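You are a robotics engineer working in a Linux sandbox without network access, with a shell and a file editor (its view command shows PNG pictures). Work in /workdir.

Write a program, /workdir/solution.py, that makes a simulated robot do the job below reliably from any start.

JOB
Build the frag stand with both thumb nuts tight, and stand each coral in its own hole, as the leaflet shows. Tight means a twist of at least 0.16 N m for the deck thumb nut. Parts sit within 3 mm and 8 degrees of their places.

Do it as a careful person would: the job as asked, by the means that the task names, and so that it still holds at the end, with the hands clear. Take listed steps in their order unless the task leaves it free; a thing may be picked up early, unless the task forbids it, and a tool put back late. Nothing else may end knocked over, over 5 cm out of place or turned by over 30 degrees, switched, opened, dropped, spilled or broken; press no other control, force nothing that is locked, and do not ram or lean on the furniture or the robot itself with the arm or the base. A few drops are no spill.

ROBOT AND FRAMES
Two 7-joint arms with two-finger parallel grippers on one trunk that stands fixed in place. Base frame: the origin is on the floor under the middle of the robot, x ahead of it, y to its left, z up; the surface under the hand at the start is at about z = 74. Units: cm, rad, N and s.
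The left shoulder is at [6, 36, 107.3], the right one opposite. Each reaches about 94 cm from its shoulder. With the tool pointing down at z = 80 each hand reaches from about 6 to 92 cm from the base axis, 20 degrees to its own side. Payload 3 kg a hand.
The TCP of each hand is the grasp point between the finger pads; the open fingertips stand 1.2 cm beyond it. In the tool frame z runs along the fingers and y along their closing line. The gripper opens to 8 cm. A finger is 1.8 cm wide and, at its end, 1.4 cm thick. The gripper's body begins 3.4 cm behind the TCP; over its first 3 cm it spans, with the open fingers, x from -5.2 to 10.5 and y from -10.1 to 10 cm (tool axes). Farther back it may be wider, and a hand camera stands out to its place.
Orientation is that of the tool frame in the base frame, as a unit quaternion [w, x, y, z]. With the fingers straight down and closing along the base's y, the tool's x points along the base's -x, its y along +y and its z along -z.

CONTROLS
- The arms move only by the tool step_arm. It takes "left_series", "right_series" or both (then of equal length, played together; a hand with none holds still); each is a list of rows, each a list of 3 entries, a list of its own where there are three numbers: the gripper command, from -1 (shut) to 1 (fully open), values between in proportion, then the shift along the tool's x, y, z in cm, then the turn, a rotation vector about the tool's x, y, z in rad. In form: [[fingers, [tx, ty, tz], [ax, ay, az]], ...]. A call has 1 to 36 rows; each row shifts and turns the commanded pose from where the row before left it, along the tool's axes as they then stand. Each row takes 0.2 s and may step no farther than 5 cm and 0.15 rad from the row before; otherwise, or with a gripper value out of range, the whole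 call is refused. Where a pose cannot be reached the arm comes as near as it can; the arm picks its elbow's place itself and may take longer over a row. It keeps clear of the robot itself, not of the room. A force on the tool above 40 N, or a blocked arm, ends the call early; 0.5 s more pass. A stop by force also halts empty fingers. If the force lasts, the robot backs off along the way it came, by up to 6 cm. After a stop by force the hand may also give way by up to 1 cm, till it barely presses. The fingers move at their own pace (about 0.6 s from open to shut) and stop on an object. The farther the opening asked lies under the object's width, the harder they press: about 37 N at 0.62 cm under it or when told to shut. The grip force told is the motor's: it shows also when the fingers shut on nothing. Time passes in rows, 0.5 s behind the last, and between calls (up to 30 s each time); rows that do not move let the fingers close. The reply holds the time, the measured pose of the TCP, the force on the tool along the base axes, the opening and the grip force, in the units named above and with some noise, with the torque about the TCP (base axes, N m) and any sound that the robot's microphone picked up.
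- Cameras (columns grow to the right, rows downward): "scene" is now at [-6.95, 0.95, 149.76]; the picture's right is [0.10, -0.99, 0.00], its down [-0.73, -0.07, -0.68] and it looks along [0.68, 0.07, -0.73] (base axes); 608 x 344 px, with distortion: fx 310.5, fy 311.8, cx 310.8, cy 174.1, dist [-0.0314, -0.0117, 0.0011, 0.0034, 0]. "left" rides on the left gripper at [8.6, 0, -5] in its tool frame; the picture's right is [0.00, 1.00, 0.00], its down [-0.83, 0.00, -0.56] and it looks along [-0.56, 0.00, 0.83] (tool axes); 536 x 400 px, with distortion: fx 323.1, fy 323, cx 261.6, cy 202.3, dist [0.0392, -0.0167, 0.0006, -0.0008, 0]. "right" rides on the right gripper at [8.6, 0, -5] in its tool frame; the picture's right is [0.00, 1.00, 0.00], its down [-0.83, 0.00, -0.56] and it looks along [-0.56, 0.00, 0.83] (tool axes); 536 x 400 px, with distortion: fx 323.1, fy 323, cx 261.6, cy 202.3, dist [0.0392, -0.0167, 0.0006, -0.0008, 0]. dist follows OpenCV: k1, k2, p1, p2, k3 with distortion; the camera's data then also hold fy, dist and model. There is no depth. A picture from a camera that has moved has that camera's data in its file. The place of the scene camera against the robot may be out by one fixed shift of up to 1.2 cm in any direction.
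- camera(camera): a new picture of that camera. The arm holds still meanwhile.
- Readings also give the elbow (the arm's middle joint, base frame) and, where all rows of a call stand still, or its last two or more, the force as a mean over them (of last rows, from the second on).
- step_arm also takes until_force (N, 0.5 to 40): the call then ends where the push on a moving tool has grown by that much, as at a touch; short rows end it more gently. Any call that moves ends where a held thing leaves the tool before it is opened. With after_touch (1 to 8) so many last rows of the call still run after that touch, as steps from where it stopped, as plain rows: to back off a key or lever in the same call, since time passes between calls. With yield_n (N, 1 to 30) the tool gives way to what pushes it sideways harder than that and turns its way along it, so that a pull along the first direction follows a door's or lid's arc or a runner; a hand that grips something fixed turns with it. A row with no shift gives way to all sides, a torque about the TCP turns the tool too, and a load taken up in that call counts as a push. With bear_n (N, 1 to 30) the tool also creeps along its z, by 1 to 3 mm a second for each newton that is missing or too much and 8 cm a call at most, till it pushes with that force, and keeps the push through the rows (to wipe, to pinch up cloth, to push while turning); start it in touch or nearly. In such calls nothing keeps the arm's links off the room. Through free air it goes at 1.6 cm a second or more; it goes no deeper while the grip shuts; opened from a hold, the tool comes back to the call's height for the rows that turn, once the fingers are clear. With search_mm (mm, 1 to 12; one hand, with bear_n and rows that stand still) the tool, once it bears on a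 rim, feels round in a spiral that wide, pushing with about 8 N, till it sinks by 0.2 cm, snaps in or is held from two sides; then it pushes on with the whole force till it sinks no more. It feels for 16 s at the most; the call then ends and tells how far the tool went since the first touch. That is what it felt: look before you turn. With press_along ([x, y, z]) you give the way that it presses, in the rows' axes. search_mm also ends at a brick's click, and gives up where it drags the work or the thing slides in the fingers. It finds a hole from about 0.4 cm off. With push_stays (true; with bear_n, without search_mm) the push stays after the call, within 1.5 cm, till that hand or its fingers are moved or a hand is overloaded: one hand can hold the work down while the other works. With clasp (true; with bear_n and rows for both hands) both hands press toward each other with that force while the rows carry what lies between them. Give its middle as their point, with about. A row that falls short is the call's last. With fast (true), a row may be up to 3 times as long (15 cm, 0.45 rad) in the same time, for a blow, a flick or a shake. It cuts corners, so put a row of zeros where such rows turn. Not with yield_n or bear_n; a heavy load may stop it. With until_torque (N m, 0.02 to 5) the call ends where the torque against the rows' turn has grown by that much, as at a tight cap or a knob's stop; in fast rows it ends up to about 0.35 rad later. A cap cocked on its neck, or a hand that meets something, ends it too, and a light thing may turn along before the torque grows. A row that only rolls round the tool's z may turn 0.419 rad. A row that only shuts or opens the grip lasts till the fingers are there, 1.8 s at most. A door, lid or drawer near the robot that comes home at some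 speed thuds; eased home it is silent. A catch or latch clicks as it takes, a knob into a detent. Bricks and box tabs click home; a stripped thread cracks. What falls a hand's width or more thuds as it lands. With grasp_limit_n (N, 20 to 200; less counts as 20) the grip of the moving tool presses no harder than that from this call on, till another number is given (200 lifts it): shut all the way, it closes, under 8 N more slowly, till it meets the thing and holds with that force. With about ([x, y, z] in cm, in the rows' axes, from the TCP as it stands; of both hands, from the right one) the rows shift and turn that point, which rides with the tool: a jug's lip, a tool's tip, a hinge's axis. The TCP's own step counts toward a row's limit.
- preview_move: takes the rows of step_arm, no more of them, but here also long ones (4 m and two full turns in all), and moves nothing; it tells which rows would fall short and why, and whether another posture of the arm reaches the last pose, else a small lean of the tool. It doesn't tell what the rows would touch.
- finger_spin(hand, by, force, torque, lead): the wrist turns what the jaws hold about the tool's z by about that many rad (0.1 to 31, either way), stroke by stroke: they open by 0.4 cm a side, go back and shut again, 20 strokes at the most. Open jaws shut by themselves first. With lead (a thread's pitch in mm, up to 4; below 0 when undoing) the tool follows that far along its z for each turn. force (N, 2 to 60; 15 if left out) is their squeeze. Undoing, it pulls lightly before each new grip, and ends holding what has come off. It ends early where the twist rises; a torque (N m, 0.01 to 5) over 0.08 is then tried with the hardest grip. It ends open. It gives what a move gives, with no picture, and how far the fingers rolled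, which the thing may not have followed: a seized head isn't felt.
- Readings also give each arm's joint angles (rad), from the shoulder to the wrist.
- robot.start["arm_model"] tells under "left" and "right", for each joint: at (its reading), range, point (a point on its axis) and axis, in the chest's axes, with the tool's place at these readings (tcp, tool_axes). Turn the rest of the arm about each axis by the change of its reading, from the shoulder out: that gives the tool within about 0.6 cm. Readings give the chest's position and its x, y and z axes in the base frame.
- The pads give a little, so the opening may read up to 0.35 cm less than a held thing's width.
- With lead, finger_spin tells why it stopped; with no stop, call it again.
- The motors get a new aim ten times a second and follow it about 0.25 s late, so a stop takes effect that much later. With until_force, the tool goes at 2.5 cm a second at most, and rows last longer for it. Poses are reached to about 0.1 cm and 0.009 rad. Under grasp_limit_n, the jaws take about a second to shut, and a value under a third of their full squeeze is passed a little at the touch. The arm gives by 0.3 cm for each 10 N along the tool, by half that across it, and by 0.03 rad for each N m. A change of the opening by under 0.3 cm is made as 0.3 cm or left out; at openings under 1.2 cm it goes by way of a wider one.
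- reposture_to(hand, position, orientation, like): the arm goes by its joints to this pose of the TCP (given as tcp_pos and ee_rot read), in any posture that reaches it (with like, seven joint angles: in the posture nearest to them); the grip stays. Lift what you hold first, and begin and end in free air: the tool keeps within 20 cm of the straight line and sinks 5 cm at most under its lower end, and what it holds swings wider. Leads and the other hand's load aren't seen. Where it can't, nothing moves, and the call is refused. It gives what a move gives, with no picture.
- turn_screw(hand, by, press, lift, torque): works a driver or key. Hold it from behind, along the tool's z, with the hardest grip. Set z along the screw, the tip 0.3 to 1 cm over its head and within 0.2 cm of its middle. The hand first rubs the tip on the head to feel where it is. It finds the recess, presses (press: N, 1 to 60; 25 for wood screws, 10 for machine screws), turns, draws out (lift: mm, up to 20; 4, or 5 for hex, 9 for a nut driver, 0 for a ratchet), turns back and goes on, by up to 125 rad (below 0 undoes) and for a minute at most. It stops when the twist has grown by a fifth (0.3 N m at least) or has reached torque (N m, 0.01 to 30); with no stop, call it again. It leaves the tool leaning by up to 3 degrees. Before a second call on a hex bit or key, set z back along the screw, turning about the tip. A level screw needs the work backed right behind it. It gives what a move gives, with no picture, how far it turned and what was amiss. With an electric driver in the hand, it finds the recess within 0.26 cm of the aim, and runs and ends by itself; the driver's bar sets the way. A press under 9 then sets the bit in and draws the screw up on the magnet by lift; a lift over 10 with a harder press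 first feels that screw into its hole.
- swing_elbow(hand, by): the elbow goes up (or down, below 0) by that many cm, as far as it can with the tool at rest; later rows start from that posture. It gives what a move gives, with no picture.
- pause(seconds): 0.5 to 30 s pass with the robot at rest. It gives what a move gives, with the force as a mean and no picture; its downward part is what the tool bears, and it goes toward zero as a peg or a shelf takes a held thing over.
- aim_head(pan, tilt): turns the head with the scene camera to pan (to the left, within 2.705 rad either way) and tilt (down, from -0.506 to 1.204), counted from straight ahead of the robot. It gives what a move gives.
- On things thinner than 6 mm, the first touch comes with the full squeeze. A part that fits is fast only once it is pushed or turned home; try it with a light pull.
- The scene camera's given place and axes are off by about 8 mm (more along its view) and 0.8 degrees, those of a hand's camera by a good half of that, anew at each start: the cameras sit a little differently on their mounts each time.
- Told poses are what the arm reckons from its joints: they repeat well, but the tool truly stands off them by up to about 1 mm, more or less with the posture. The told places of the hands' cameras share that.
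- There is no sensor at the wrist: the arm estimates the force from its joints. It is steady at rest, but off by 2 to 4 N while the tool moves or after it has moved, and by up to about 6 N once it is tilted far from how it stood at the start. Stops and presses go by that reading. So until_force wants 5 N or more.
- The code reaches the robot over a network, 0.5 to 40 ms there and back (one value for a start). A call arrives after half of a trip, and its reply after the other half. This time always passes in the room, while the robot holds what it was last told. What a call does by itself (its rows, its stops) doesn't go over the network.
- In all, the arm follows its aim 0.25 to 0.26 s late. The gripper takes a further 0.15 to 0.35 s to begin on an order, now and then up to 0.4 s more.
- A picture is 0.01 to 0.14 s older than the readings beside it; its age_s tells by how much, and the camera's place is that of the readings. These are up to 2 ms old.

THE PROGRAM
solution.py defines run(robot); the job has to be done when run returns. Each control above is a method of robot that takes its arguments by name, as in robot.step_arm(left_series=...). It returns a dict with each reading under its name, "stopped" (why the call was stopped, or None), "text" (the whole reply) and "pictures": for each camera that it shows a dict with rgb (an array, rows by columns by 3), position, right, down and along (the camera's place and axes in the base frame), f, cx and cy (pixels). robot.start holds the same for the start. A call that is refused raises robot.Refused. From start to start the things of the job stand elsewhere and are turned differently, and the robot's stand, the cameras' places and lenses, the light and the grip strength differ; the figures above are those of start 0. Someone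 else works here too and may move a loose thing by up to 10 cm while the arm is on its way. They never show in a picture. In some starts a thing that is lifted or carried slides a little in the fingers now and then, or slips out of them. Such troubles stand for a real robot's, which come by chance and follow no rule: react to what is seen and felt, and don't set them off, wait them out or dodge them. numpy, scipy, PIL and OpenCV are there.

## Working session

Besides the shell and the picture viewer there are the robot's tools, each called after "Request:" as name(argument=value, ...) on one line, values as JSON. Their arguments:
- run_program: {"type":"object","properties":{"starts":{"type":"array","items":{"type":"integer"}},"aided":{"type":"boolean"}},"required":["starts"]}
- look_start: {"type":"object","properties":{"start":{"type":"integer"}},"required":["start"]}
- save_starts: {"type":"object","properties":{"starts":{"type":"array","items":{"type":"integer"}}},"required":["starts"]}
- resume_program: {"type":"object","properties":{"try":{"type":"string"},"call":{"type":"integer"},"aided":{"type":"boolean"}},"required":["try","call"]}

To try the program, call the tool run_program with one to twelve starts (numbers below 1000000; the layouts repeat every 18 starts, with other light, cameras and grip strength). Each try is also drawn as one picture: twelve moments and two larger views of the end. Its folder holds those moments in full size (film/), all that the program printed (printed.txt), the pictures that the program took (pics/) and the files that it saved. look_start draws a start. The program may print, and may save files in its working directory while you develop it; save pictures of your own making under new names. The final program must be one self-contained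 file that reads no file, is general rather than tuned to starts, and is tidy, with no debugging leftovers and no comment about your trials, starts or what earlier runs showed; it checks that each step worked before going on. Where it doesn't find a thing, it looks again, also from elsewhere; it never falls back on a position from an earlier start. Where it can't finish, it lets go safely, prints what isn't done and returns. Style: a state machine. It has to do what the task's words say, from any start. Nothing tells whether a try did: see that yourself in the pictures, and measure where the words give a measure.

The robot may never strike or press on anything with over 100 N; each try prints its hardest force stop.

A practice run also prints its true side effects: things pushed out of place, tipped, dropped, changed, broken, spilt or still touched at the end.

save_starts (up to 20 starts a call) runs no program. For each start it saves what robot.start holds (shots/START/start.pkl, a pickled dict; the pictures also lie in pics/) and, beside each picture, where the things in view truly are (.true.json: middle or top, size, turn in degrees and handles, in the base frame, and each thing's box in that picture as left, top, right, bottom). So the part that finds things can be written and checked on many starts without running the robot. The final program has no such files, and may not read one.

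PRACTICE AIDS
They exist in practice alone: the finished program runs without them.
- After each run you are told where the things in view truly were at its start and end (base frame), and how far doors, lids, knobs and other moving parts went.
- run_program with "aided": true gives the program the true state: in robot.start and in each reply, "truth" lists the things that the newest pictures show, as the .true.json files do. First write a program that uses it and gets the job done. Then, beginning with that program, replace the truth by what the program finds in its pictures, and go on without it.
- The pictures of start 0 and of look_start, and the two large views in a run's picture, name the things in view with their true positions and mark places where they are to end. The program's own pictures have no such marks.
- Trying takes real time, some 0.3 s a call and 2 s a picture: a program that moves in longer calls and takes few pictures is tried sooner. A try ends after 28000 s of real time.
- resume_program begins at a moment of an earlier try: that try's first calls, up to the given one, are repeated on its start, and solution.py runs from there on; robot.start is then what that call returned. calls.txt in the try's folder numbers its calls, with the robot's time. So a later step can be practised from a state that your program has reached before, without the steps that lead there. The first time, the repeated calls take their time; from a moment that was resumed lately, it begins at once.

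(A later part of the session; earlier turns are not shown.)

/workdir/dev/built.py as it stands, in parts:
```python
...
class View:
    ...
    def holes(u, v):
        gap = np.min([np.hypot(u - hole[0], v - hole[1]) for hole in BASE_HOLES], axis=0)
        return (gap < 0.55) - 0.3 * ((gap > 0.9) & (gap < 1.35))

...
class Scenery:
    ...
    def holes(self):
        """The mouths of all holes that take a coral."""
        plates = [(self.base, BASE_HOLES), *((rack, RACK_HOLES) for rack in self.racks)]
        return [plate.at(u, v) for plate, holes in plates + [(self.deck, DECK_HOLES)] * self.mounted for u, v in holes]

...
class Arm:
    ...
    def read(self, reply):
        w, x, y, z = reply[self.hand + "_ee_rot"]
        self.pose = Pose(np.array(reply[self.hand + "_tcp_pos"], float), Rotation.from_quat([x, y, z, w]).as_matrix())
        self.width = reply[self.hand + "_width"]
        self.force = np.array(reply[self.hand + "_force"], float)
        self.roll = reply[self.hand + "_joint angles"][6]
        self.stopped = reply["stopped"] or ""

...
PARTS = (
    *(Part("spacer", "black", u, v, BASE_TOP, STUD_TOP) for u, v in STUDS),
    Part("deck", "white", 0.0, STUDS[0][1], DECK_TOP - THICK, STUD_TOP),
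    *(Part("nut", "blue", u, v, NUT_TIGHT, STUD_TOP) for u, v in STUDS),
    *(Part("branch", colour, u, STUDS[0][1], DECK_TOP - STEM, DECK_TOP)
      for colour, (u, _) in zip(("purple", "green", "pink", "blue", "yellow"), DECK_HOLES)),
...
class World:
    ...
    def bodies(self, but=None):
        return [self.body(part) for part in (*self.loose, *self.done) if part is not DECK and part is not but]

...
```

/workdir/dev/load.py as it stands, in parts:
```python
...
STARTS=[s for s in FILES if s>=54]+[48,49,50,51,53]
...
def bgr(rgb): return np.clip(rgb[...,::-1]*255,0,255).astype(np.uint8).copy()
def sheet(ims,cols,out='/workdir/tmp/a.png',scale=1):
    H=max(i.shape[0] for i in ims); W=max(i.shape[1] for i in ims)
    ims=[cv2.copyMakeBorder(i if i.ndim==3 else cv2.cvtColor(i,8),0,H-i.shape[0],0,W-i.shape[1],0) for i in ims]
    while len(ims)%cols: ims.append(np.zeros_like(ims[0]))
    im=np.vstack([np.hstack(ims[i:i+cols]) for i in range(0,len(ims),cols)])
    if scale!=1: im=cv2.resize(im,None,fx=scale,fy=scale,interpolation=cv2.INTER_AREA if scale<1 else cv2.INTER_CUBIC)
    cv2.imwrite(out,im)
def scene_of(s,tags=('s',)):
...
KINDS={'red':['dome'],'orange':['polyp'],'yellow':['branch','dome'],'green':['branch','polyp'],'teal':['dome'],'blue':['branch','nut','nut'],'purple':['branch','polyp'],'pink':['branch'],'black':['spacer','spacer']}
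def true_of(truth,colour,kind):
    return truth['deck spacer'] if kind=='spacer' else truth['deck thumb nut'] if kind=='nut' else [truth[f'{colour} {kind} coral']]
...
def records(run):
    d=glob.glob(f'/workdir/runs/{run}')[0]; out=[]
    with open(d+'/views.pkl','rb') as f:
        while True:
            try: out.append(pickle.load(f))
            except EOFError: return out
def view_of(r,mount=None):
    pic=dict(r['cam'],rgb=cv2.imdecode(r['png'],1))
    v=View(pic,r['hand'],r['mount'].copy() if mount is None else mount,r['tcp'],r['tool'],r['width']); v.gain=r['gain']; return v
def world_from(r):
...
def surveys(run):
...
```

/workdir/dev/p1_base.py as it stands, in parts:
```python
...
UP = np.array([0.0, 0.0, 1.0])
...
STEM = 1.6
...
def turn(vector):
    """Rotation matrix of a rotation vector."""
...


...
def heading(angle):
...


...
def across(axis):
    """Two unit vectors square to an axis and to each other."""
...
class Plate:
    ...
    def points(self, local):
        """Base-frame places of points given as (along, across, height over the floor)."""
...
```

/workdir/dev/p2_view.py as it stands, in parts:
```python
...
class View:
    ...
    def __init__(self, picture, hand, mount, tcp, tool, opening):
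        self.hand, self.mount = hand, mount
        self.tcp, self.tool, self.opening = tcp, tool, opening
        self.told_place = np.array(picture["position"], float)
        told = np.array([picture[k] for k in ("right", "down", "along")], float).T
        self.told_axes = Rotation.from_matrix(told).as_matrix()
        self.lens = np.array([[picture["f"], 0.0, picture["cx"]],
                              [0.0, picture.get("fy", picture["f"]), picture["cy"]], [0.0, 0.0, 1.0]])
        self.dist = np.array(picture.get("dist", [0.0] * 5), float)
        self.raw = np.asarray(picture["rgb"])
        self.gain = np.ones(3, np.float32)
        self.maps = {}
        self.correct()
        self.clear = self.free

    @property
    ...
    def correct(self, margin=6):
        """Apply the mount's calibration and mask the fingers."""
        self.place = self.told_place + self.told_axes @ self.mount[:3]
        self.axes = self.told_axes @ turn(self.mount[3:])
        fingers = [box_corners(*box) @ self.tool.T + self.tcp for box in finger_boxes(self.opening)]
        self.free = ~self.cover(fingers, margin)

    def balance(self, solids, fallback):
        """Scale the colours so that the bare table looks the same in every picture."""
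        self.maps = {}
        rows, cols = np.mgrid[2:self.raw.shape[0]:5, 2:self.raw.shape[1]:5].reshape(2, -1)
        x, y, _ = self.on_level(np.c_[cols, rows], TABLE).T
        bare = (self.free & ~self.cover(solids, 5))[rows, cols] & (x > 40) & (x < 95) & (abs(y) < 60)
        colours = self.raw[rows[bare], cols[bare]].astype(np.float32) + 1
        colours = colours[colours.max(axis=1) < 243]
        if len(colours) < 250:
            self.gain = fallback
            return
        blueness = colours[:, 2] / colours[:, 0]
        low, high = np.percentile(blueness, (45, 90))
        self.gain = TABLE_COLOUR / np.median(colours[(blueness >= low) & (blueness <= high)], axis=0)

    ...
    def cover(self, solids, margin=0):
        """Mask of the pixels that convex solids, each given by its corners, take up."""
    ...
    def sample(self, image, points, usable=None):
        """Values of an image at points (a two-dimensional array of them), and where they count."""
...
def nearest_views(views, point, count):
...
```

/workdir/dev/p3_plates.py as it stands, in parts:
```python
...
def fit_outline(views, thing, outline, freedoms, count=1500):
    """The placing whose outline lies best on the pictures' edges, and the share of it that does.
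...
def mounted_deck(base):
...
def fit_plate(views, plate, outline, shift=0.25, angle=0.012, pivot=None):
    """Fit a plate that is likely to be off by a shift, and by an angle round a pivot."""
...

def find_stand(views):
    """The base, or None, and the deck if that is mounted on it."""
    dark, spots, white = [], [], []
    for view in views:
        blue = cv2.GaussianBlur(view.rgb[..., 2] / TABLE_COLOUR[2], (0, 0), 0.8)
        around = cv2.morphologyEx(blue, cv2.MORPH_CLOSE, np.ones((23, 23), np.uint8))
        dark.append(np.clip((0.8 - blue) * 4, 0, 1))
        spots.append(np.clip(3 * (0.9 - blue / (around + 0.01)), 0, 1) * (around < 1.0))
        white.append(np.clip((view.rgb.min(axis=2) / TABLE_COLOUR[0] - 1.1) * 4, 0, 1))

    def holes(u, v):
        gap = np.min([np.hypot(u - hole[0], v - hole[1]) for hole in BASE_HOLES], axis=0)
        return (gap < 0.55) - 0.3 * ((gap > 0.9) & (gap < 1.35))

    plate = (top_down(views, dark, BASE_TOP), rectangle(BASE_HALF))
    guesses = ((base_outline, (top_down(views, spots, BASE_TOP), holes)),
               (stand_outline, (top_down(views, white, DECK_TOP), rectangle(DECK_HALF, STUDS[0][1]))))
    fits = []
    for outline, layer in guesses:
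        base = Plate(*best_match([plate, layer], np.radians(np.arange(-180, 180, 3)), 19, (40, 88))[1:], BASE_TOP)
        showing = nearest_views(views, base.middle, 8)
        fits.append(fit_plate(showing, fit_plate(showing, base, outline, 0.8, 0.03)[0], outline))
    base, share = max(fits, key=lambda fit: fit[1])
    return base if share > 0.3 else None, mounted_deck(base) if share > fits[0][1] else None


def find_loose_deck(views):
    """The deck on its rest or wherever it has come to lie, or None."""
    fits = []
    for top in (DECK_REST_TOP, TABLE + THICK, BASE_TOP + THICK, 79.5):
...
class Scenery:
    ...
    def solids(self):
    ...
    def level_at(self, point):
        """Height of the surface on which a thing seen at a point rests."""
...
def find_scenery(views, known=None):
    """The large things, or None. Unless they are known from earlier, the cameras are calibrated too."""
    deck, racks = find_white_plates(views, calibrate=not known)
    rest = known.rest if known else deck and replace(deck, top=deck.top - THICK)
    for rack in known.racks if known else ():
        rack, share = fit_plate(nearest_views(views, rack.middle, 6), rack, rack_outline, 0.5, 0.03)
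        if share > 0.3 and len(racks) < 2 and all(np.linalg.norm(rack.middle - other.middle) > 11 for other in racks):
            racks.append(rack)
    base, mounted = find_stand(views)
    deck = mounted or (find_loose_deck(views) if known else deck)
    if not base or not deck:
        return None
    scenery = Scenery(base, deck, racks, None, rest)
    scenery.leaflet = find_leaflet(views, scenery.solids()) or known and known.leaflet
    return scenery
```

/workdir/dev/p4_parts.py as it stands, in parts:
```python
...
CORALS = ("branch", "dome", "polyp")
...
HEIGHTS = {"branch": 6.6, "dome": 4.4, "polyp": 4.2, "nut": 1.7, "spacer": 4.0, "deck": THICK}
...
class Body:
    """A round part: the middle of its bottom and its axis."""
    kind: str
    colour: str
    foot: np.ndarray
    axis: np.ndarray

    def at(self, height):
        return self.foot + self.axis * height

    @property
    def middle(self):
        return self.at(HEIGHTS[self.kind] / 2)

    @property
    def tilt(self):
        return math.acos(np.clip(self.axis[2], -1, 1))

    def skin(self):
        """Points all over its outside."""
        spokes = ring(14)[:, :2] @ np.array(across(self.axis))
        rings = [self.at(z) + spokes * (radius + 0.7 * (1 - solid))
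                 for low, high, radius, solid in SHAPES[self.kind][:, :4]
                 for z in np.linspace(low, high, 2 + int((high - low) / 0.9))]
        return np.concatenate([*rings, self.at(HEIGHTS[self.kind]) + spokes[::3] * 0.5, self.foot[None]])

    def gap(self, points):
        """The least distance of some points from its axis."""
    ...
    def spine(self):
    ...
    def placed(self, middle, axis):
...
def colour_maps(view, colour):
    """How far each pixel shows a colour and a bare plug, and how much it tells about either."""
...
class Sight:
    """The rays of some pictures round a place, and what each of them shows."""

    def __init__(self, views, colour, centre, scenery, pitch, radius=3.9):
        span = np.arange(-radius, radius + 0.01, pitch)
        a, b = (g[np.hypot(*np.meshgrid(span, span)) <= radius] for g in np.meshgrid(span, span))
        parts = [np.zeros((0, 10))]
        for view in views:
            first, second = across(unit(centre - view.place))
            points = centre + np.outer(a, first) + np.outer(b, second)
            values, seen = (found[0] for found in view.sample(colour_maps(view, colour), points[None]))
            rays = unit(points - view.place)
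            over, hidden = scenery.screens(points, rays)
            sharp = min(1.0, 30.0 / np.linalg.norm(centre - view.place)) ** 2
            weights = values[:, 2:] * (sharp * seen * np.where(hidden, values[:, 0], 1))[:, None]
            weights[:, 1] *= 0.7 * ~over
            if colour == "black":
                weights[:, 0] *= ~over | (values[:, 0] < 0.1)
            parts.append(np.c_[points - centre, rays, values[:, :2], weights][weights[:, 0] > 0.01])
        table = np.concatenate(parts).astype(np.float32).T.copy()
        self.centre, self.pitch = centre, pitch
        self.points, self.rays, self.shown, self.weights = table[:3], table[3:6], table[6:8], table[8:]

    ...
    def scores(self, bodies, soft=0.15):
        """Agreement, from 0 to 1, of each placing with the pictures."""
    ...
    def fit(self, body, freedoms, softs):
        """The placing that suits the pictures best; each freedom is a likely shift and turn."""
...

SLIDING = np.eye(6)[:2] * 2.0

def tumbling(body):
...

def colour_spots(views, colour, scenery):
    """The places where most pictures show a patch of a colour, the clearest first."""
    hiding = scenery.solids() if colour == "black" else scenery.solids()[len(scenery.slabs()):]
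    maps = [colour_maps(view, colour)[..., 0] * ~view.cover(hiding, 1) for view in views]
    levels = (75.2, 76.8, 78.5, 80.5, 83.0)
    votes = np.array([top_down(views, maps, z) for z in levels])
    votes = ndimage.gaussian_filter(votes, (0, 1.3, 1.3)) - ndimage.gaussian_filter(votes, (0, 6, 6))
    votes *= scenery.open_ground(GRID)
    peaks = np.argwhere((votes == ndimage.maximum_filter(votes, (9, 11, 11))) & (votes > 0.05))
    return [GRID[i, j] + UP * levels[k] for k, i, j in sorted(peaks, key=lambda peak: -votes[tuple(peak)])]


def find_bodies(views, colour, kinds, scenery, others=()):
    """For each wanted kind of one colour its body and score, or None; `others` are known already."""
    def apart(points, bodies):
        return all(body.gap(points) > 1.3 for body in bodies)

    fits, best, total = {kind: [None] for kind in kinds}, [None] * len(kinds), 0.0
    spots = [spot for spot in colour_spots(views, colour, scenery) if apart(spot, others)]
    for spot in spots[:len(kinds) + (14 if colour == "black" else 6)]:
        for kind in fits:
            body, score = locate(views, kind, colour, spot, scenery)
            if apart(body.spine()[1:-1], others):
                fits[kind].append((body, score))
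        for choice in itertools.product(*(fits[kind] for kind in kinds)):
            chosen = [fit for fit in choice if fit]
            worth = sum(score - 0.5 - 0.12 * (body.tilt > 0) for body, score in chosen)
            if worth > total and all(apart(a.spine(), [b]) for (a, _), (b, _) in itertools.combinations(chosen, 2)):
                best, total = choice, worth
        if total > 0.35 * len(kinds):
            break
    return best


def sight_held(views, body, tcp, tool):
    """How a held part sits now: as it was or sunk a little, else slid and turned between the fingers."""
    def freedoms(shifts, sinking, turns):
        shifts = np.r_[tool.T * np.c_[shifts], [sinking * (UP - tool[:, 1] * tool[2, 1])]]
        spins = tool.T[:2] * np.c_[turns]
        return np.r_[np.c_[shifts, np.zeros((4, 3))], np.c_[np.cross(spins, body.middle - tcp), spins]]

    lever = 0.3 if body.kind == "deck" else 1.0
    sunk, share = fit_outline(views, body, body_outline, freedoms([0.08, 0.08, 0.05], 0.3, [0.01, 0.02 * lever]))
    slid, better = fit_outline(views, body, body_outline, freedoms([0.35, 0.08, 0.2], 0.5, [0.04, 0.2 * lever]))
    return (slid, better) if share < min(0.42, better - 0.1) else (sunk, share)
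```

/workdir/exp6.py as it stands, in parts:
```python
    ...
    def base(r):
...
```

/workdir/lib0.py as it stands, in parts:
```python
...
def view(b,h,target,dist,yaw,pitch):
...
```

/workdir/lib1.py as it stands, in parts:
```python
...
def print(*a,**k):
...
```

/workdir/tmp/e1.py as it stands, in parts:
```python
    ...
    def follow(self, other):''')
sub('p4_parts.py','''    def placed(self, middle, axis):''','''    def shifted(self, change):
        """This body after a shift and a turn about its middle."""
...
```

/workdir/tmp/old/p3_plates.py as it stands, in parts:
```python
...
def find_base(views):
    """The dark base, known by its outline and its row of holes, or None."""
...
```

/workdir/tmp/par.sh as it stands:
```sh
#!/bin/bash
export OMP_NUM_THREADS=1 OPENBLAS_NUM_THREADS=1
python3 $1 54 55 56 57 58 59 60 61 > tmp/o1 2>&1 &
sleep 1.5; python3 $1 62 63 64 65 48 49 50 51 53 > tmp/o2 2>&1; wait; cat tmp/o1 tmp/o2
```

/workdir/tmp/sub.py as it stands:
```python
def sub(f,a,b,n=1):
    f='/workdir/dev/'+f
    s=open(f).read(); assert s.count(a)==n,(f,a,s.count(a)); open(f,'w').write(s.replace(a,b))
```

```bash
cd /workdir && python3 - <<'EOF'
import sys; sys.path.insert(0,'/workdir/tmp')
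from sub import sub
sub('p3_plates.py','''def find_stand(views):
    """The base, or None, and the deck if that is mounted on it."""''','''def find_base(views, mounted):
    """The dark base, known by its row of holes or by the deck on it, or None."""''')
sub('p3_plates.py','for outline, layer in guesses:','for outline, layer in guesses[mounted:]:')
sub('p3_plates.py','''    return base if share > 0.3 else None, mounted_deck(base) if share > fits[0][1] else None


def find_loose_deck(views):
    """The deck on its rest or wherever it has come to lie, or None."""
''','''    return base if share > 0.25 else None


def find_deck(views, base):
    """The deck: on its spacers, on its rest or wherever it has come to lie; or None."""
    if fit_plate(nearest_views(views, base.middle, 8), mounted_deck(base), deck_outline, 0.08, 0.004)[1] > 0.35:
        return mounted_deck(base)
''')
sub('p3_plates.py','''    base, mounted = find_stand(views)
    deck = mounted or (find_loose_deck(views) if known else deck)
    if not base or not deck:''','''    base = find_base(views, bool(known and known.mounted))
    if base and known:
        deck = mounted_deck(base) if known.mounted else find_deck(views, base)
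    if not base or not deck:''')
sub('p2_view.py','''    def balance(self''','''    def mask(self, solids):
        """Note which pixels are clear of the fingers and of some solids."""
        self.clear = self.free & ~self.cover(solids, 3)

    def balance(self''')
sub('p2_view.py','''        self.correct()
        self.clear = self.free
''','''        self.correct()
''')
sub('p2_view.py','self.free = ~self.cover(fingers, margin)','self.free = self.clear = ~self.cover(fingers, margin)')
sub('p4_parts.py','view.sample(colour_maps(view, colour), points[None]))','view.sample(colour_maps(view, colour), points[None], view.clear))')
sub('p4_parts.py','[..., 0] * ~view.cover(hiding, 1) for','[..., 0] * (view.clear & ~view.cover(hiding, 1)) for')
EOF
cat > tmp/t43.py <<'EOF'
import sys; sys.path.insert(0,'/workdir/dev')
from load import *
def hyps(views,spot,sc):
    views=nearest_views(views,spot,6); level=sc.level_at(spot); rough=Sight(views,'blue',spot,sc,0.25,2.8); out=[]
    st=rough.fit(Body('nut','blue',np.array([*spot[:2],level]),UP),SLIDING,(.7,.5,.3,.3))
    up=rough.fit(st.placed(st.middle,-UP),SLIDING,(.5,.3,.3))
    tries=[st.placed(st.middle+UP*.35,heading(a)) for a in np.arange(12)*math.tau/12]
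    tries=[tries[i] for i in np.argsort(-rough.scores(tries,.4))[:3]]
    tries=[rough.fit(b,tumbling(b),(.5,.4,.3,.3)) for b in tries]
    for b in (st,up,*tries):
        sight=Sight(views,'blue',b.middle,sc,.12,2.6); fr=SLIDING if abs(b.axis[2])==1 else tumbling(b)
        b,share=fit_outline(views,sight.fit(b,fr,(.3,.2,.12,.12)),body_outline,.08*fr); out.append('%.2f/%.2f'%(sight.scores([b])[0],share)+('' if fr is SLIDING else ' t%.0f y%.0f z%.1f'%(math.degrees(b.tilt),math.degrees(math.atan2(b.axis[1],b.axis[0])),b.middle[2])))
    return ' | '.join(out)
for a in sys.argv[1:]:
    if '_' in a:
        R=records(a)
        for i,views,w,truth in surveys(a)[2:5]:
            w=world_from(R[i+16]); b=w.loose[PARTS[4]] if PARTS[4] in w.loose else w.loose[PARTS[3]]
            for vs in (views,[view_of(R[i+16])]):
                for v in vs: v.mask([x.skin() for x in w.bodies() if x is not b and x.colour=='blue'])
                print(a,i,len(vs),hyps(vs,b.middle,w.scenery),[(t['centre'],t['tilt'],t['yaw']) for t in truth['deck thumb nut'] if t['centre'][2]<80])
    else:
        views,truth,sc=scene_of(int(a))
        for t in truth['deck thumb nut']: print(a,hyps(views,np.array(t['centre']),sc))
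EOF
bash tmp/par.sh tmp/t43.py | awk 'NR%2==0'; python3 tmp/t43.py 024_start75
```

```text
54 0.98/0.65 | 0.94/0.43 | 0.92/0.29 t85 y83 z75.2 | 0.92/0.26 t91 y-91 z75.2 | 0.92/0.32 t82 y-147 z75.2
56 0.98/0.68 | 0.94/0.43 | 0.92/0.35 t79 y157 z75.2 | 0.97/0.40 t46 y-166 z75.0 | 0.92/0.29 t98 y-26 z75.1
58 0.98/0.66 | 0.93/0.40 | 0.97/0.41 t69 y-150 z75.0 | 0.97/0.42 t51 y-178 z75.0 | 0.97/0.41 t50 y-128 z75.0
59 0.97/0.61 | 0.94/0.42 | 0.97/0.44 t56 y-175 z74.9 | 0.97/0.43 t55 y-162 z74.9 | 0.97/0.43 t52 y169 z74.8
61 0.98/0.65 | 0.94/0.41 | 0.97/0.39 t54 y148 z75.0 | 0.92/0.27 t82 y-152 z75.2 | 0.97/0.39 t48 y-179 z75.0
63 0.94/0.62 | 0.92/0.39 | 0.87/0.28 t83 y-55 z75.2 | 0.89/0.23 t89 y143 z75.2 | 0.88/0.28 t92 y-30 z75.2
65 0.96/0.67 | 0.92/0.43 | 0.96/0.45 t72 y154 z75.1 | 0.96/0.46 t74 y175 z75.1 | 0.96/0.43 t69 y122 z75.1
48 0.98/0.67 | 0.91/0.40 | 0.93/0.31 t98 y-63 z75.1 | 0.93/0.34 t101 y-88 z75.1 | 0.93/0.32 t97 y-110 z75.1
50 0.97/0.59 | 0.88/0.38 | 0.96/0.42 t57 y153 z75.0 | 0.96/0.41 t57 y174 z75.0 | 0.95/0.34 t73 y87 z75.0
53 0.98/0.64 | 0.92/0.41 | 0.94/0.30 t94 y66 z75.2 | 0.94/0.29 t83 y-113 z75.2 | 0.94/0.31 t97 y76 z75.2
024_start75 60 16 0.90/0.40 | 0.88/0.30 | 0.97/0.47 t93 y-153 z75.1 | 0.97/0.45 t93 y-153 z75.2 | 0.92/0.29 t81 y25 z74.9 []
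024_start75 60 1 0.91/0.28 | 0.92/0.26 | 0.95/0.52 t90 y-152 z75.3 | 0.93/0.33 t54 y138 z74.2 | 0.95/0.52 t90 y-152 z75.3 []
024_start75 85 16 0.93/0.39 | 0.85/0.23 | 0.97/0.46 t92 y109 z75.2 | 0.97/0.46 t92 y109 z75.2 | 0.95/0.35 t88 y-59 z75.1 []
024_start75 85 1 0.80/0.27 | 0.88/0.22 | 0.93/0.45 t88 y110 z75.5 | 0.82/0.24 t98 y-17 z75.0 | 0.93/0.48 t81 y107 z75.2 []
024_start75 102 16 0.93/0.38 | 0.84/0.21 | 0.97/0.45 t91 y109 z75.2 | 0.97/0.45 t91 y108 z75.2 | 0.95/0.35 t87 y-59 z75.2 []
024_start75 102 1 0.81/0.24 | 0.88/0.25 | 0.94/0.62 t90 y110 z75.0 | 0.93/0.49 t81 y105 z75.1 | 0.88/0.18 t83 y-12 z74.4 []
```

```bash
cd /workdir && python3 - <<'EOF'
import sys; sys.path.insert(0,'/workdir/tmp')
from sub import sub
s=open('/workdir/dev/p4_parts.py').read()
sub('p4_parts.py',s[s.index('SLIDING = '):s.index('def colour_spots')],'''def freedoms_of(body):
    """How a body may be off: one that stands on either end only slides, another may also tumble."""
    if body.plumb:
        return np.eye(6)[:2] * 2.0
    return np.r_[np.eye(6)[:3] * [[2.0], [2.0], [1.0]], np.c_[np.zeros((2, 3)), across(body.axis)]]


def refine(views, body, scenery):
    """Fit a body closely; gives it with a score from 0 to 1."""
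    reach = min(3.9, 1.7 + HEIGHTS[body.kind] / 2)
    sight, freedoms = Sight(views, body.colour, body.middle, scenery, reach / 24, reach), freedoms_of(body)
    body, share = fit_outline(views, sight.fit(body, freedoms, (0.3, 0.2, 0.12, 0.12)), body_outline, 0.08 * freedoms)
    sharpness = {"spacer": share / 0.45, "nut": 0.5 + share / 1.2}.get(body.kind, 1.0)
    return body, sight.scores([body])[0] * min(1.0, sharpness)


def locate(views, kind, colour, spot, scenery):
    """How a part of this kind stands or lies with its colour at a spot, and the score of that."""
    views, level = nearest_views(views, spot, 6), scenery.level_at(spot)
    rough = Sight(views, colour, spot, scenery, *((0.25, 3.0) if kind == "nut" else (0.33, 4.6)))
    standing = Body(kind, colour, np.array([spot[0], spot[1], level]), UP)
    bodies = [rough.fit(standing, freedoms_of(standing), (0.7, 0.5, 0.3, 0.3))]
    if kind in CORALS:
        bodies += [replace(standing, foot=hole - UP * STEM) for hole in scenery.holes()
                   if np.linalg.norm(hole - standing.foot) < 1.5]
    if kind == "nut":
        bodies.append(standing.placed(bodies[0].middle, -UP))
    if kind not in CORALS or rough.scores(bodies, 0.25).max() < 0.8:
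        head, radius = (1.2, 1.5) if kind in CORALS else (0.0, 1.15)
        axes = [turn(heading(angle) * tilt) @ UP for tilt, count in ((1.6, 12), (2.5, 4 * (kind in CORALS)))
                for angle in np.linspace(0, math.tau, count, endpoint=False)]
        lying = [standing.placed(standing.foot + UP * radius - head * axis * [1, 1, 0], axis) for axis in axes]
        lying = [lying[k] for k in np.argsort(-rough.scores(lying, 0.5))[:3]]
        lying = [rough.fit(body, freedoms_of(body), (0.7, 0.6, 0.5, 0.4, 0.3, 0.3)) for body in lying]
        lying = [body for body in lying if body.tilt > 0.3 and -1.7 < body.skin()[:, 2].min() - level < 1.0]
        lying = sorted(lying, key=lambda body: -rough.scores([body], 0.25)[0])[:2 if kind == "nut" else 1]
        bodies += [body for body in lying if rough.scores([body], 0.25)[0] > rough.scores(bodies, 0.25).max() - 0.02]
    return max((refine(views, body, scenery) for body in bodies), key=lambda fit: fit[1] + 0.03 * fit[0].plumb)


''')
sub('p4_parts.py','''    def skin(self):''','''    @property
    def plumb(self):
        return abs(self.axis[2]) == 1

    def skin(self):''')
sub('p4_parts.py','pitch, radius=3.9):','pitch, radius):')
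s=open('/workdir/dev/p4_parts.py').read()
sub('p4_parts.py',s[s.index('def find_bodies'):s.index('def sight_held')],'''def find_bodies(views, colour, kinds, scenery, others):
    """The bodies that can be found of some kinds of one colour; `others` are known already."""
    def apart(points, bodies):
        return all(body.gap(points) > 1.3 for body in bodies)

    for view in views:
        view.mask([body.skin() for body in others if body.colour == colour])
    fits, best, total = {kind: [None] for kind in kinds}, [None] * len(kinds), 0.0
    spots = [spot for spot in colour_spots(views, colour, scenery) if apart(spot, others)]
    for spot in spots[:len(kinds) + (14 if colour == "black" else 6)]:
        for kind in fits:
            body, score = locate(views, kind, colour, spot, scenery)
            if apart(body.spine()[1:-1], others):
                fits[kind].append((body, score))
        for choice in itertools.product(*(fits[kind] for kind in kinds)):
            chosen = [fit for fit in choice if fit]
            worth = sum(score - 0.5 - 0.12 * (body.tilt > 0) for body, score in chosen)
            if worth > total and all(apart(a.spine(), [b]) for (a, _), (b, _) in itertools.combinations(chosen, 2)):
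                best, total = choice, worth
        if total > 0.35 * len(kinds):
            break
    found, missing = [fit[0] for fit in best if fit], [kind for kind, fit in zip(kinds, best) if not fit]
    return found + (find_bodies(views, colour, missing, scenery, others + found) if found and missing else [])


''')
EOF
cat > tmp/t11.py <<'EOF'
import sys; sys.path.insert(0,'/workdir/dev')
from load import *
SC={}; l0=S.locate
def loc(*a):
    r=l0(*a); SC[id(r[0])]=r; return r
S.locate=loc
for s in [int(a) for a in sys.argv[1:]] or STARTS:
    views,truth,sc=scene_of(s); t=time.time(); out=[]; errs=[]; scores=[]; known=[]
    for colour,kinds in KINDS.items():
        found=find_bodies(views,colour,kinds,sc,known if colour=='black' else [])
        if len(found)<len(kinds): out.append(f'MISSING {colour}')
        for b in found:
            kind=b.kind; T=true_of(truth,colour,kind); score=SC[id(b)][1]
            known=known+[b]; tt=min(T,key=lambda t:np.linalg.norm(b.middle-t['centre'])); e=b.middle-tt['centre']; scores.append(score)
            if kind=='nut' and len(T)==1 and np.linalg.norm(e)>3: 
                if score<.8 or b.tilt: out.append(f'nut2 {b.middle} {score:.2f} tilt {b.tilt:.2f}')
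                continue
            errs.append(np.linalg.norm(e[:2]))
            if np.linalg.norm(e)>.3 or tt['tilt'] or b.tilt or score<.75: out.append(f'{colour} {kind} {e} {score:.2f} tilt {np.degrees(b.tilt):.0f}/{tt["tilt"]}')
    print(s,'%.1fs'%(time.time()-t),'err med %.2f max %.2f'%(np.median(errs),max(errs)),'score min %.2f med %.2f'%(min(scores),np.median(scores)),*out,sep=' | ')
EOF
bash tmp/par.sh tmp/t11.py
```

```text
54 | 13.1s | err med 0.08 max 0.23 | score min 0.88 med 0.92
55 | 10.1s | err med 0.07 max 0.17 | score min 0.88 med 0.92
56 | 10.0s | err med 0.15 max 0.26 | score min 0.86 med 0.91
57 | 10.9s | err med 0.07 max 0.14 | score min 0.80 med 0.92
58 | 9.7s | err med 0.07 max 0.21 | score min 0.87 med 0.91
59 | 10.5s | err med 0.08 max 0.20 | score min 0.88 med 0.92
60 | 12.5s | err med 0.09 max 0.23 | score min 0.84 med 0.91
61 | 11.4s | err med 0.08 max 0.21 | score min 0.88 med 0.91
62 | 13.6s | err med 0.10 max 0.24 | score min 0.88 med 0.92 | red dome [ 0.   -0.21  0.06] 0.95 tilt 110/109
63 | 12.6s | err med 0.07 max 0.16 | score min 0.79 med 0.90
64 | 12.7s | err med 0.07 max 0.18 | score min 0.87 med 0.92 | purple polyp [ 0.02 -0.09  0.12] 0.92 tilt 73/68
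65 | 12.0s | err med 0.16 max 0.32 | score min 0.85 med 0.92 | yellow dome [ 0.22 -0.23  0.  ] 0.88 tilt 0/0 | blue branch [ 0.29 -0.14  0.  ] 0.87 tilt 0/0
48 | 10.9s | err med 0.10 max 0.24 | score min 0.81 med 0.92 | purple branch [ 0.08 -0.04 -0.03] 0.91 tilt 94/91 | purple polyp [ 0.04 -0.05 -0.06] 0.97 tilt 154/151
49 | 8.7s | err med 0.09 max 0.30 | score min 0.76 med 0.92
50 | 10.0s | err med 0.10 max 0.21 | score min 0.84 med 0.91 | pink branch [-0.09 -0.18 -0.12] 0.85 tilt 112/107
51 | 17.1s | err med 0.11 max 0.15 | score min 0.86 med 0.90 | yellow dome [-0.   -0.04  0.12] 0.86 tilt 123/116 | blue branch [-0.06  0.07  0.03] 0.91 tilt 101/99 | MISSING black
53 | 14.6s | err med 0.07 max 0.20 | score min 0.82 med 0.91 | orange polyp [-0.04  0.06  0.01] 0.90 tilt 96/96 | yellow dome [ 0.1  -0.04 -0.01] 0.92 tilt 113/109 | MISSING black
```

```bash
cd /workdir && ls -la dev tmp | head -120 && wc -l dev/p*.py && cat dev/build.sh
```

```text
dev:
total 260
drwxr-xr-x 2 agent agent   4096 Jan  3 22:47 .
drwxr-xr-x 8 agent agent   4096 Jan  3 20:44 ..
-rwxr-xr-x 1 agent agent    454 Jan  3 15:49 build.sh
-rw-r--r-- 1 agent agent 105134 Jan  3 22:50 built.py
-rw-r--r-- 1 agent agent   7512 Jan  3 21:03 debug.py
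-rw-r--r-- 1 agent agent   5590 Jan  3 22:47 load.py
-rw-r--r-- 1 agent agent   4436 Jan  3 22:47 p1_base.py
-rw-r--r-- 1 agent agent  13557 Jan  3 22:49 p2_view.py
-rw-r--r-- 1 agent agent  12088 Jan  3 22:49 p3_plates.py
-rw-r--r-- 1 agent agent  16200 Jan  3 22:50 p4_parts.py
-rw-r--r-- 1 agent agent  10581 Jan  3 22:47 p5_arm.py
-rw-r--r-- 1 agent agent  25956 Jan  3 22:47 p6_plan.py
-rw-r--r-- 1 agent agent  22316 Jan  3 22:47 p7_job.py
-rw-r--r-- 1 agent agent   1328 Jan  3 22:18 x_nut.py
-rw-r--r-- 1 agent agent    944 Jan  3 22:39 x_palm.py
-rw-r--r-- 1 agent agent   1863 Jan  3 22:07 x_reach.py

tmp:
total 16032
drwxr-xr-x 4 agent agent    4096 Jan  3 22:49 .
drwxr-xr-x 8 agent agent    4096 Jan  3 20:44 ..
-rw-r--r-- 1 agent agent 1975638 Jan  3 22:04 a.png
-rw-r--r-- 1 agent agent 2921167 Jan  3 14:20 b.png
-rw-r--r-- 1 agent agent 2570983 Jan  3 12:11 c.png
-rw-r--r-- 1 agent agent    1900 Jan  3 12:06 cam.py
-rw-r--r-- 1 agent agent      46 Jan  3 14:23 col.py
drwxr-xr-x 2 agent agent    4096 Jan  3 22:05 dev_bak1
-rw-r--r-- 1 agent agent    1444 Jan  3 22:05 e1.py
-rw-r--r-- 1 agent agent    4046 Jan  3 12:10 geo1.py
-rw-r--r-- 1 agent agent    1195 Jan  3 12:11 geo2.py
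-rw-r--r-- 1 agent agent    2235 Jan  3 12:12 geo3.py
-rwxr-xr-x 1 agent agent     157 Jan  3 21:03 lg.sh
-rw-r--r-- 1 agent agent 2794217 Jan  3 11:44 m0.png
-rw-r--r-- 1 agent agent 2812710 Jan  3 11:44 m1.png
-rw-r--r-- 1 agent agent 2933177 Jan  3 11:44 m2.png
-rw-r--r-- 1 agent agent    1248 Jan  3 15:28 map.py
-rw-r--r-- 1 agent agent     413 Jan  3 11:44 mont.py
-rw-r--r-- 1 agent agent     224 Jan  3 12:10 mount0.npy
-rw-r--r-- 1 agent agent     487 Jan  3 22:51 o1
-rw-r--r-- 1 agent agent    1057 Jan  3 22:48 o1.txt
-rw-r--r-- 1 agent agent    1139 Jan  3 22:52 o2
-rw-r--r-- 1 agent agent    1299 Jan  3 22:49 o2.txt
drwxr-xr-x 2 agent agent    4096 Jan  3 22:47 old
-rw-r--r-- 1 agent agent    7776 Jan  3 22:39 p4z_new.py
-rwxr-xr-x 1 agent agent     199 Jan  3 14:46 par.sh
-rwxr-xr-x 1 agent agent     235 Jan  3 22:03 pc.sh
-rw-r--r-- 1 agent agent    2276 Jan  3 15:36 plan_all.py
-rw-r--r-- 1 agent agent    2663 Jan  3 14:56 probe_run.py
-rw-r--r-- 1 agent agent    6847 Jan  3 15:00 probe_run2.py
-rw-r--r-- 1 agent agent    2534 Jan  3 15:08 probe_run3.py
-rw-r--r-- 1 agent agent     820 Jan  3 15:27 scene48.pkl
-rw-r--r-- 1 agent agent     820 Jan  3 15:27 scene49.pkl
-rw-r--r-- 1 agent agent     820 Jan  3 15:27 scene50.pkl
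-rw-r--r-- 1 agent agent     820 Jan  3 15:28 scene51.pkl
-rw-r--r-- 1 agent agent     820 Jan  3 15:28 scene53.pkl
-rw-r--r-- 1 agent agent     820 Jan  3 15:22 scene54.pkl
-rw-r--r-- 1 agent agent     820 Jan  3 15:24 scene55.pkl
-rw-r--r-- 1 agent agent     820 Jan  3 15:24 scene56.pkl
-rw-r--r-- 1 agent agent     820 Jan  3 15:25 scene57.pkl
-rw-r--r-- 1 agent agent     820 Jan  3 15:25 scene58.pkl
-rw-r--r-- 1 agent agent     820 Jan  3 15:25 scene59.pkl
-rw-r--r-- 1 agent agent     820 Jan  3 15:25 scene60.pkl
-rw-r--r-- 1 agent agent     820 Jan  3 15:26 scene61.pkl
-rw-r--r-- 1 agent agent     820 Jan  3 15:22 scene62.pkl
-rw-r--r-- 1 agent agent     820 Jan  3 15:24 scene63.pkl
-rw-r--r-- 1 agent agent     820 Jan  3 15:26 scene64.pkl
-rw-r--r-- 1 agent agent     820 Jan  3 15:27 scene65.pkl
-rw-r--r-- 1 agent agent     785 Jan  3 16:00 show.py
-rw-r--r-- 1 agent agent     139 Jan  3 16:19 sub.py
-rw-r--r-- 1 agent agent     943 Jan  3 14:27 survey_run.py
-rw-r--r-- 1 agent agent    1214 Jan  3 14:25 t1.py
-rw-r--r-- 1 agent agent     966 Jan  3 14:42 t10.py
-rw-r--r-- 1 agent agent    1270 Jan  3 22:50 t11.py
-rw-r--r-- 1 agent agent     484 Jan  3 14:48 t12.py
-rw-r--r-- 1 agent agent    1111 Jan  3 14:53 t13.py
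-rw-r--r-- 1 agent agent     517 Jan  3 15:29 t14.py
-rw-r--r-- 1 agent agent     245 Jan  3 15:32 t15.py
-rw-r--r-- 1 agent agent     544 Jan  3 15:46 t16.py
-rw-r--r-- 1 agent agent     317 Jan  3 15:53 t17.py
-rw-r--r-- 1 agent agent     464 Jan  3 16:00 t18.py
-rw-r--r-- 1 agent agent     258 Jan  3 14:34 t2.py
-rw-r--r-- 1 agent agent    1187 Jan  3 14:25 t3.py
-rw-r--r-- 1 agent agent     623 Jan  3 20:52 t30.py
-rw-r--r-- 1 agent agent     439 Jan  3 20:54 t31.py
-rw-r--r-- 1 agent agent    1602 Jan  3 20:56 t32.py
-rw-r--r-- 1 agent agent     610 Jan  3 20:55 t33.py
-rw-r--r-- 1 agent agent    1861 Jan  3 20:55 t34.py
-rw-r--r-- 1 agent agent     844 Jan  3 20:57 t35.py
-rw-r--r-- 1 agent agent     303 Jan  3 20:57 t36.py
-rw-r--r-- 1 agent agent     802 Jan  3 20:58 t37.py
-rw-r--r-- 1 agent agent     552 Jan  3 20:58 t38.py
-rw-r--r-- 1 agent agent    1007 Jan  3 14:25 t4.py
-rw-r--r-- 1 agent agent    1283 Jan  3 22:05 t40.py
-rw-r--r-- 1 agent agent     254 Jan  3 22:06 t41.py
-rw-r--r-- 1 agent agent     942 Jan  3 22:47 t42.py
-rw-r--r-- 1 agent agent    1662 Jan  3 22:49 t43.py
-rw-r--r-- 1 agent agent     629 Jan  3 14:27 t5.py
-rw-r--r-- 1 agent agent    1667 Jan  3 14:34 t6.py
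-rw-r--r-- 1 agent agent    1352 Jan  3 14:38 t7.py
-rw-r--r-- 1 agent agent     886 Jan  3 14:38 t8.py
-rw-r--r-- 1 agent agent    1603 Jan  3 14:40 t9.py
-rw-r--r-- 1 agent agent     732 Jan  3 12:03 tile.py
-rw-r--r-- 1 agent agent    2773 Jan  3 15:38 world48.pkl
-rw-r--r-- 1 agent agent    2773 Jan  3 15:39 world49.pkl
-rw-r--r-- 1 agent agent    2773 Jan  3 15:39 world50.pkl
-rw-r--r-- 1 agent agent    2724 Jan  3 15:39 world51.pkl
-rw-r--r-- 1 agent agent    2724 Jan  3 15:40 world53.pkl
-rw-r--r-- 1 agent agent    2773 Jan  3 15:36 world54.pkl
-rw-r--r-- 1 agent agent    2773 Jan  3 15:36 world55.pkl
-rw-r--r-- 1 agent agent    2773 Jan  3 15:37 world56.pkl
-rw-r--r-- 1 agent agent    2773 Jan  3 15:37 world57.pkl
-rw-r--r-- 1 agent agent    2773 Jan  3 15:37 world58.pkl
-rw-r--r-- 1 agent agent    2773 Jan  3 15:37 world59.pkl
-rw-r--r-- 1 agent agent    2773 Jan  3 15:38 world60.pkl
-rw-r--r-- 1 agent agent    2773 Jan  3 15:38 world61.pkl
-rw-r--r-- 1 agent agent    2773 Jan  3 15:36 world62.pkl
-rw-r--r-- 1 agent agent    2773 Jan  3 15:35 world63.pkl
-rw-r--r-- 1 agent agent    2773 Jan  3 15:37 world64.pkl
   135 dev/p1_base.py
   267 dev/p2_view.py
   245 dev/p3_plates.py
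   280 dev/p4_parts.py
   231 dev/p5_arm.py
   506 dev/p6_plan.py
   457 dev/p7_job.py
  2121 total
#!/bin/bash
# build.sh [debug]
cd /workdir; cat dev/p[0-9]*.py > solution.py
if [ "$1" = debug ]; then cat dev/debug.py >> solution.py; python3 - >> solution.py <<'E'
import pickle
s=pickle.load(open('/workdir/shots/0/start.pkl','rb')); print('_MODEL =',repr({k:s[k] for k in('arm_model','chest position','chest axes')}))
E
[ -n "$2" ] && cat $2 >> solution.py
fi
python3 -c "import ast;ast.parse(open('/workdir/solution.py').read())"; wc -l solution.py
```

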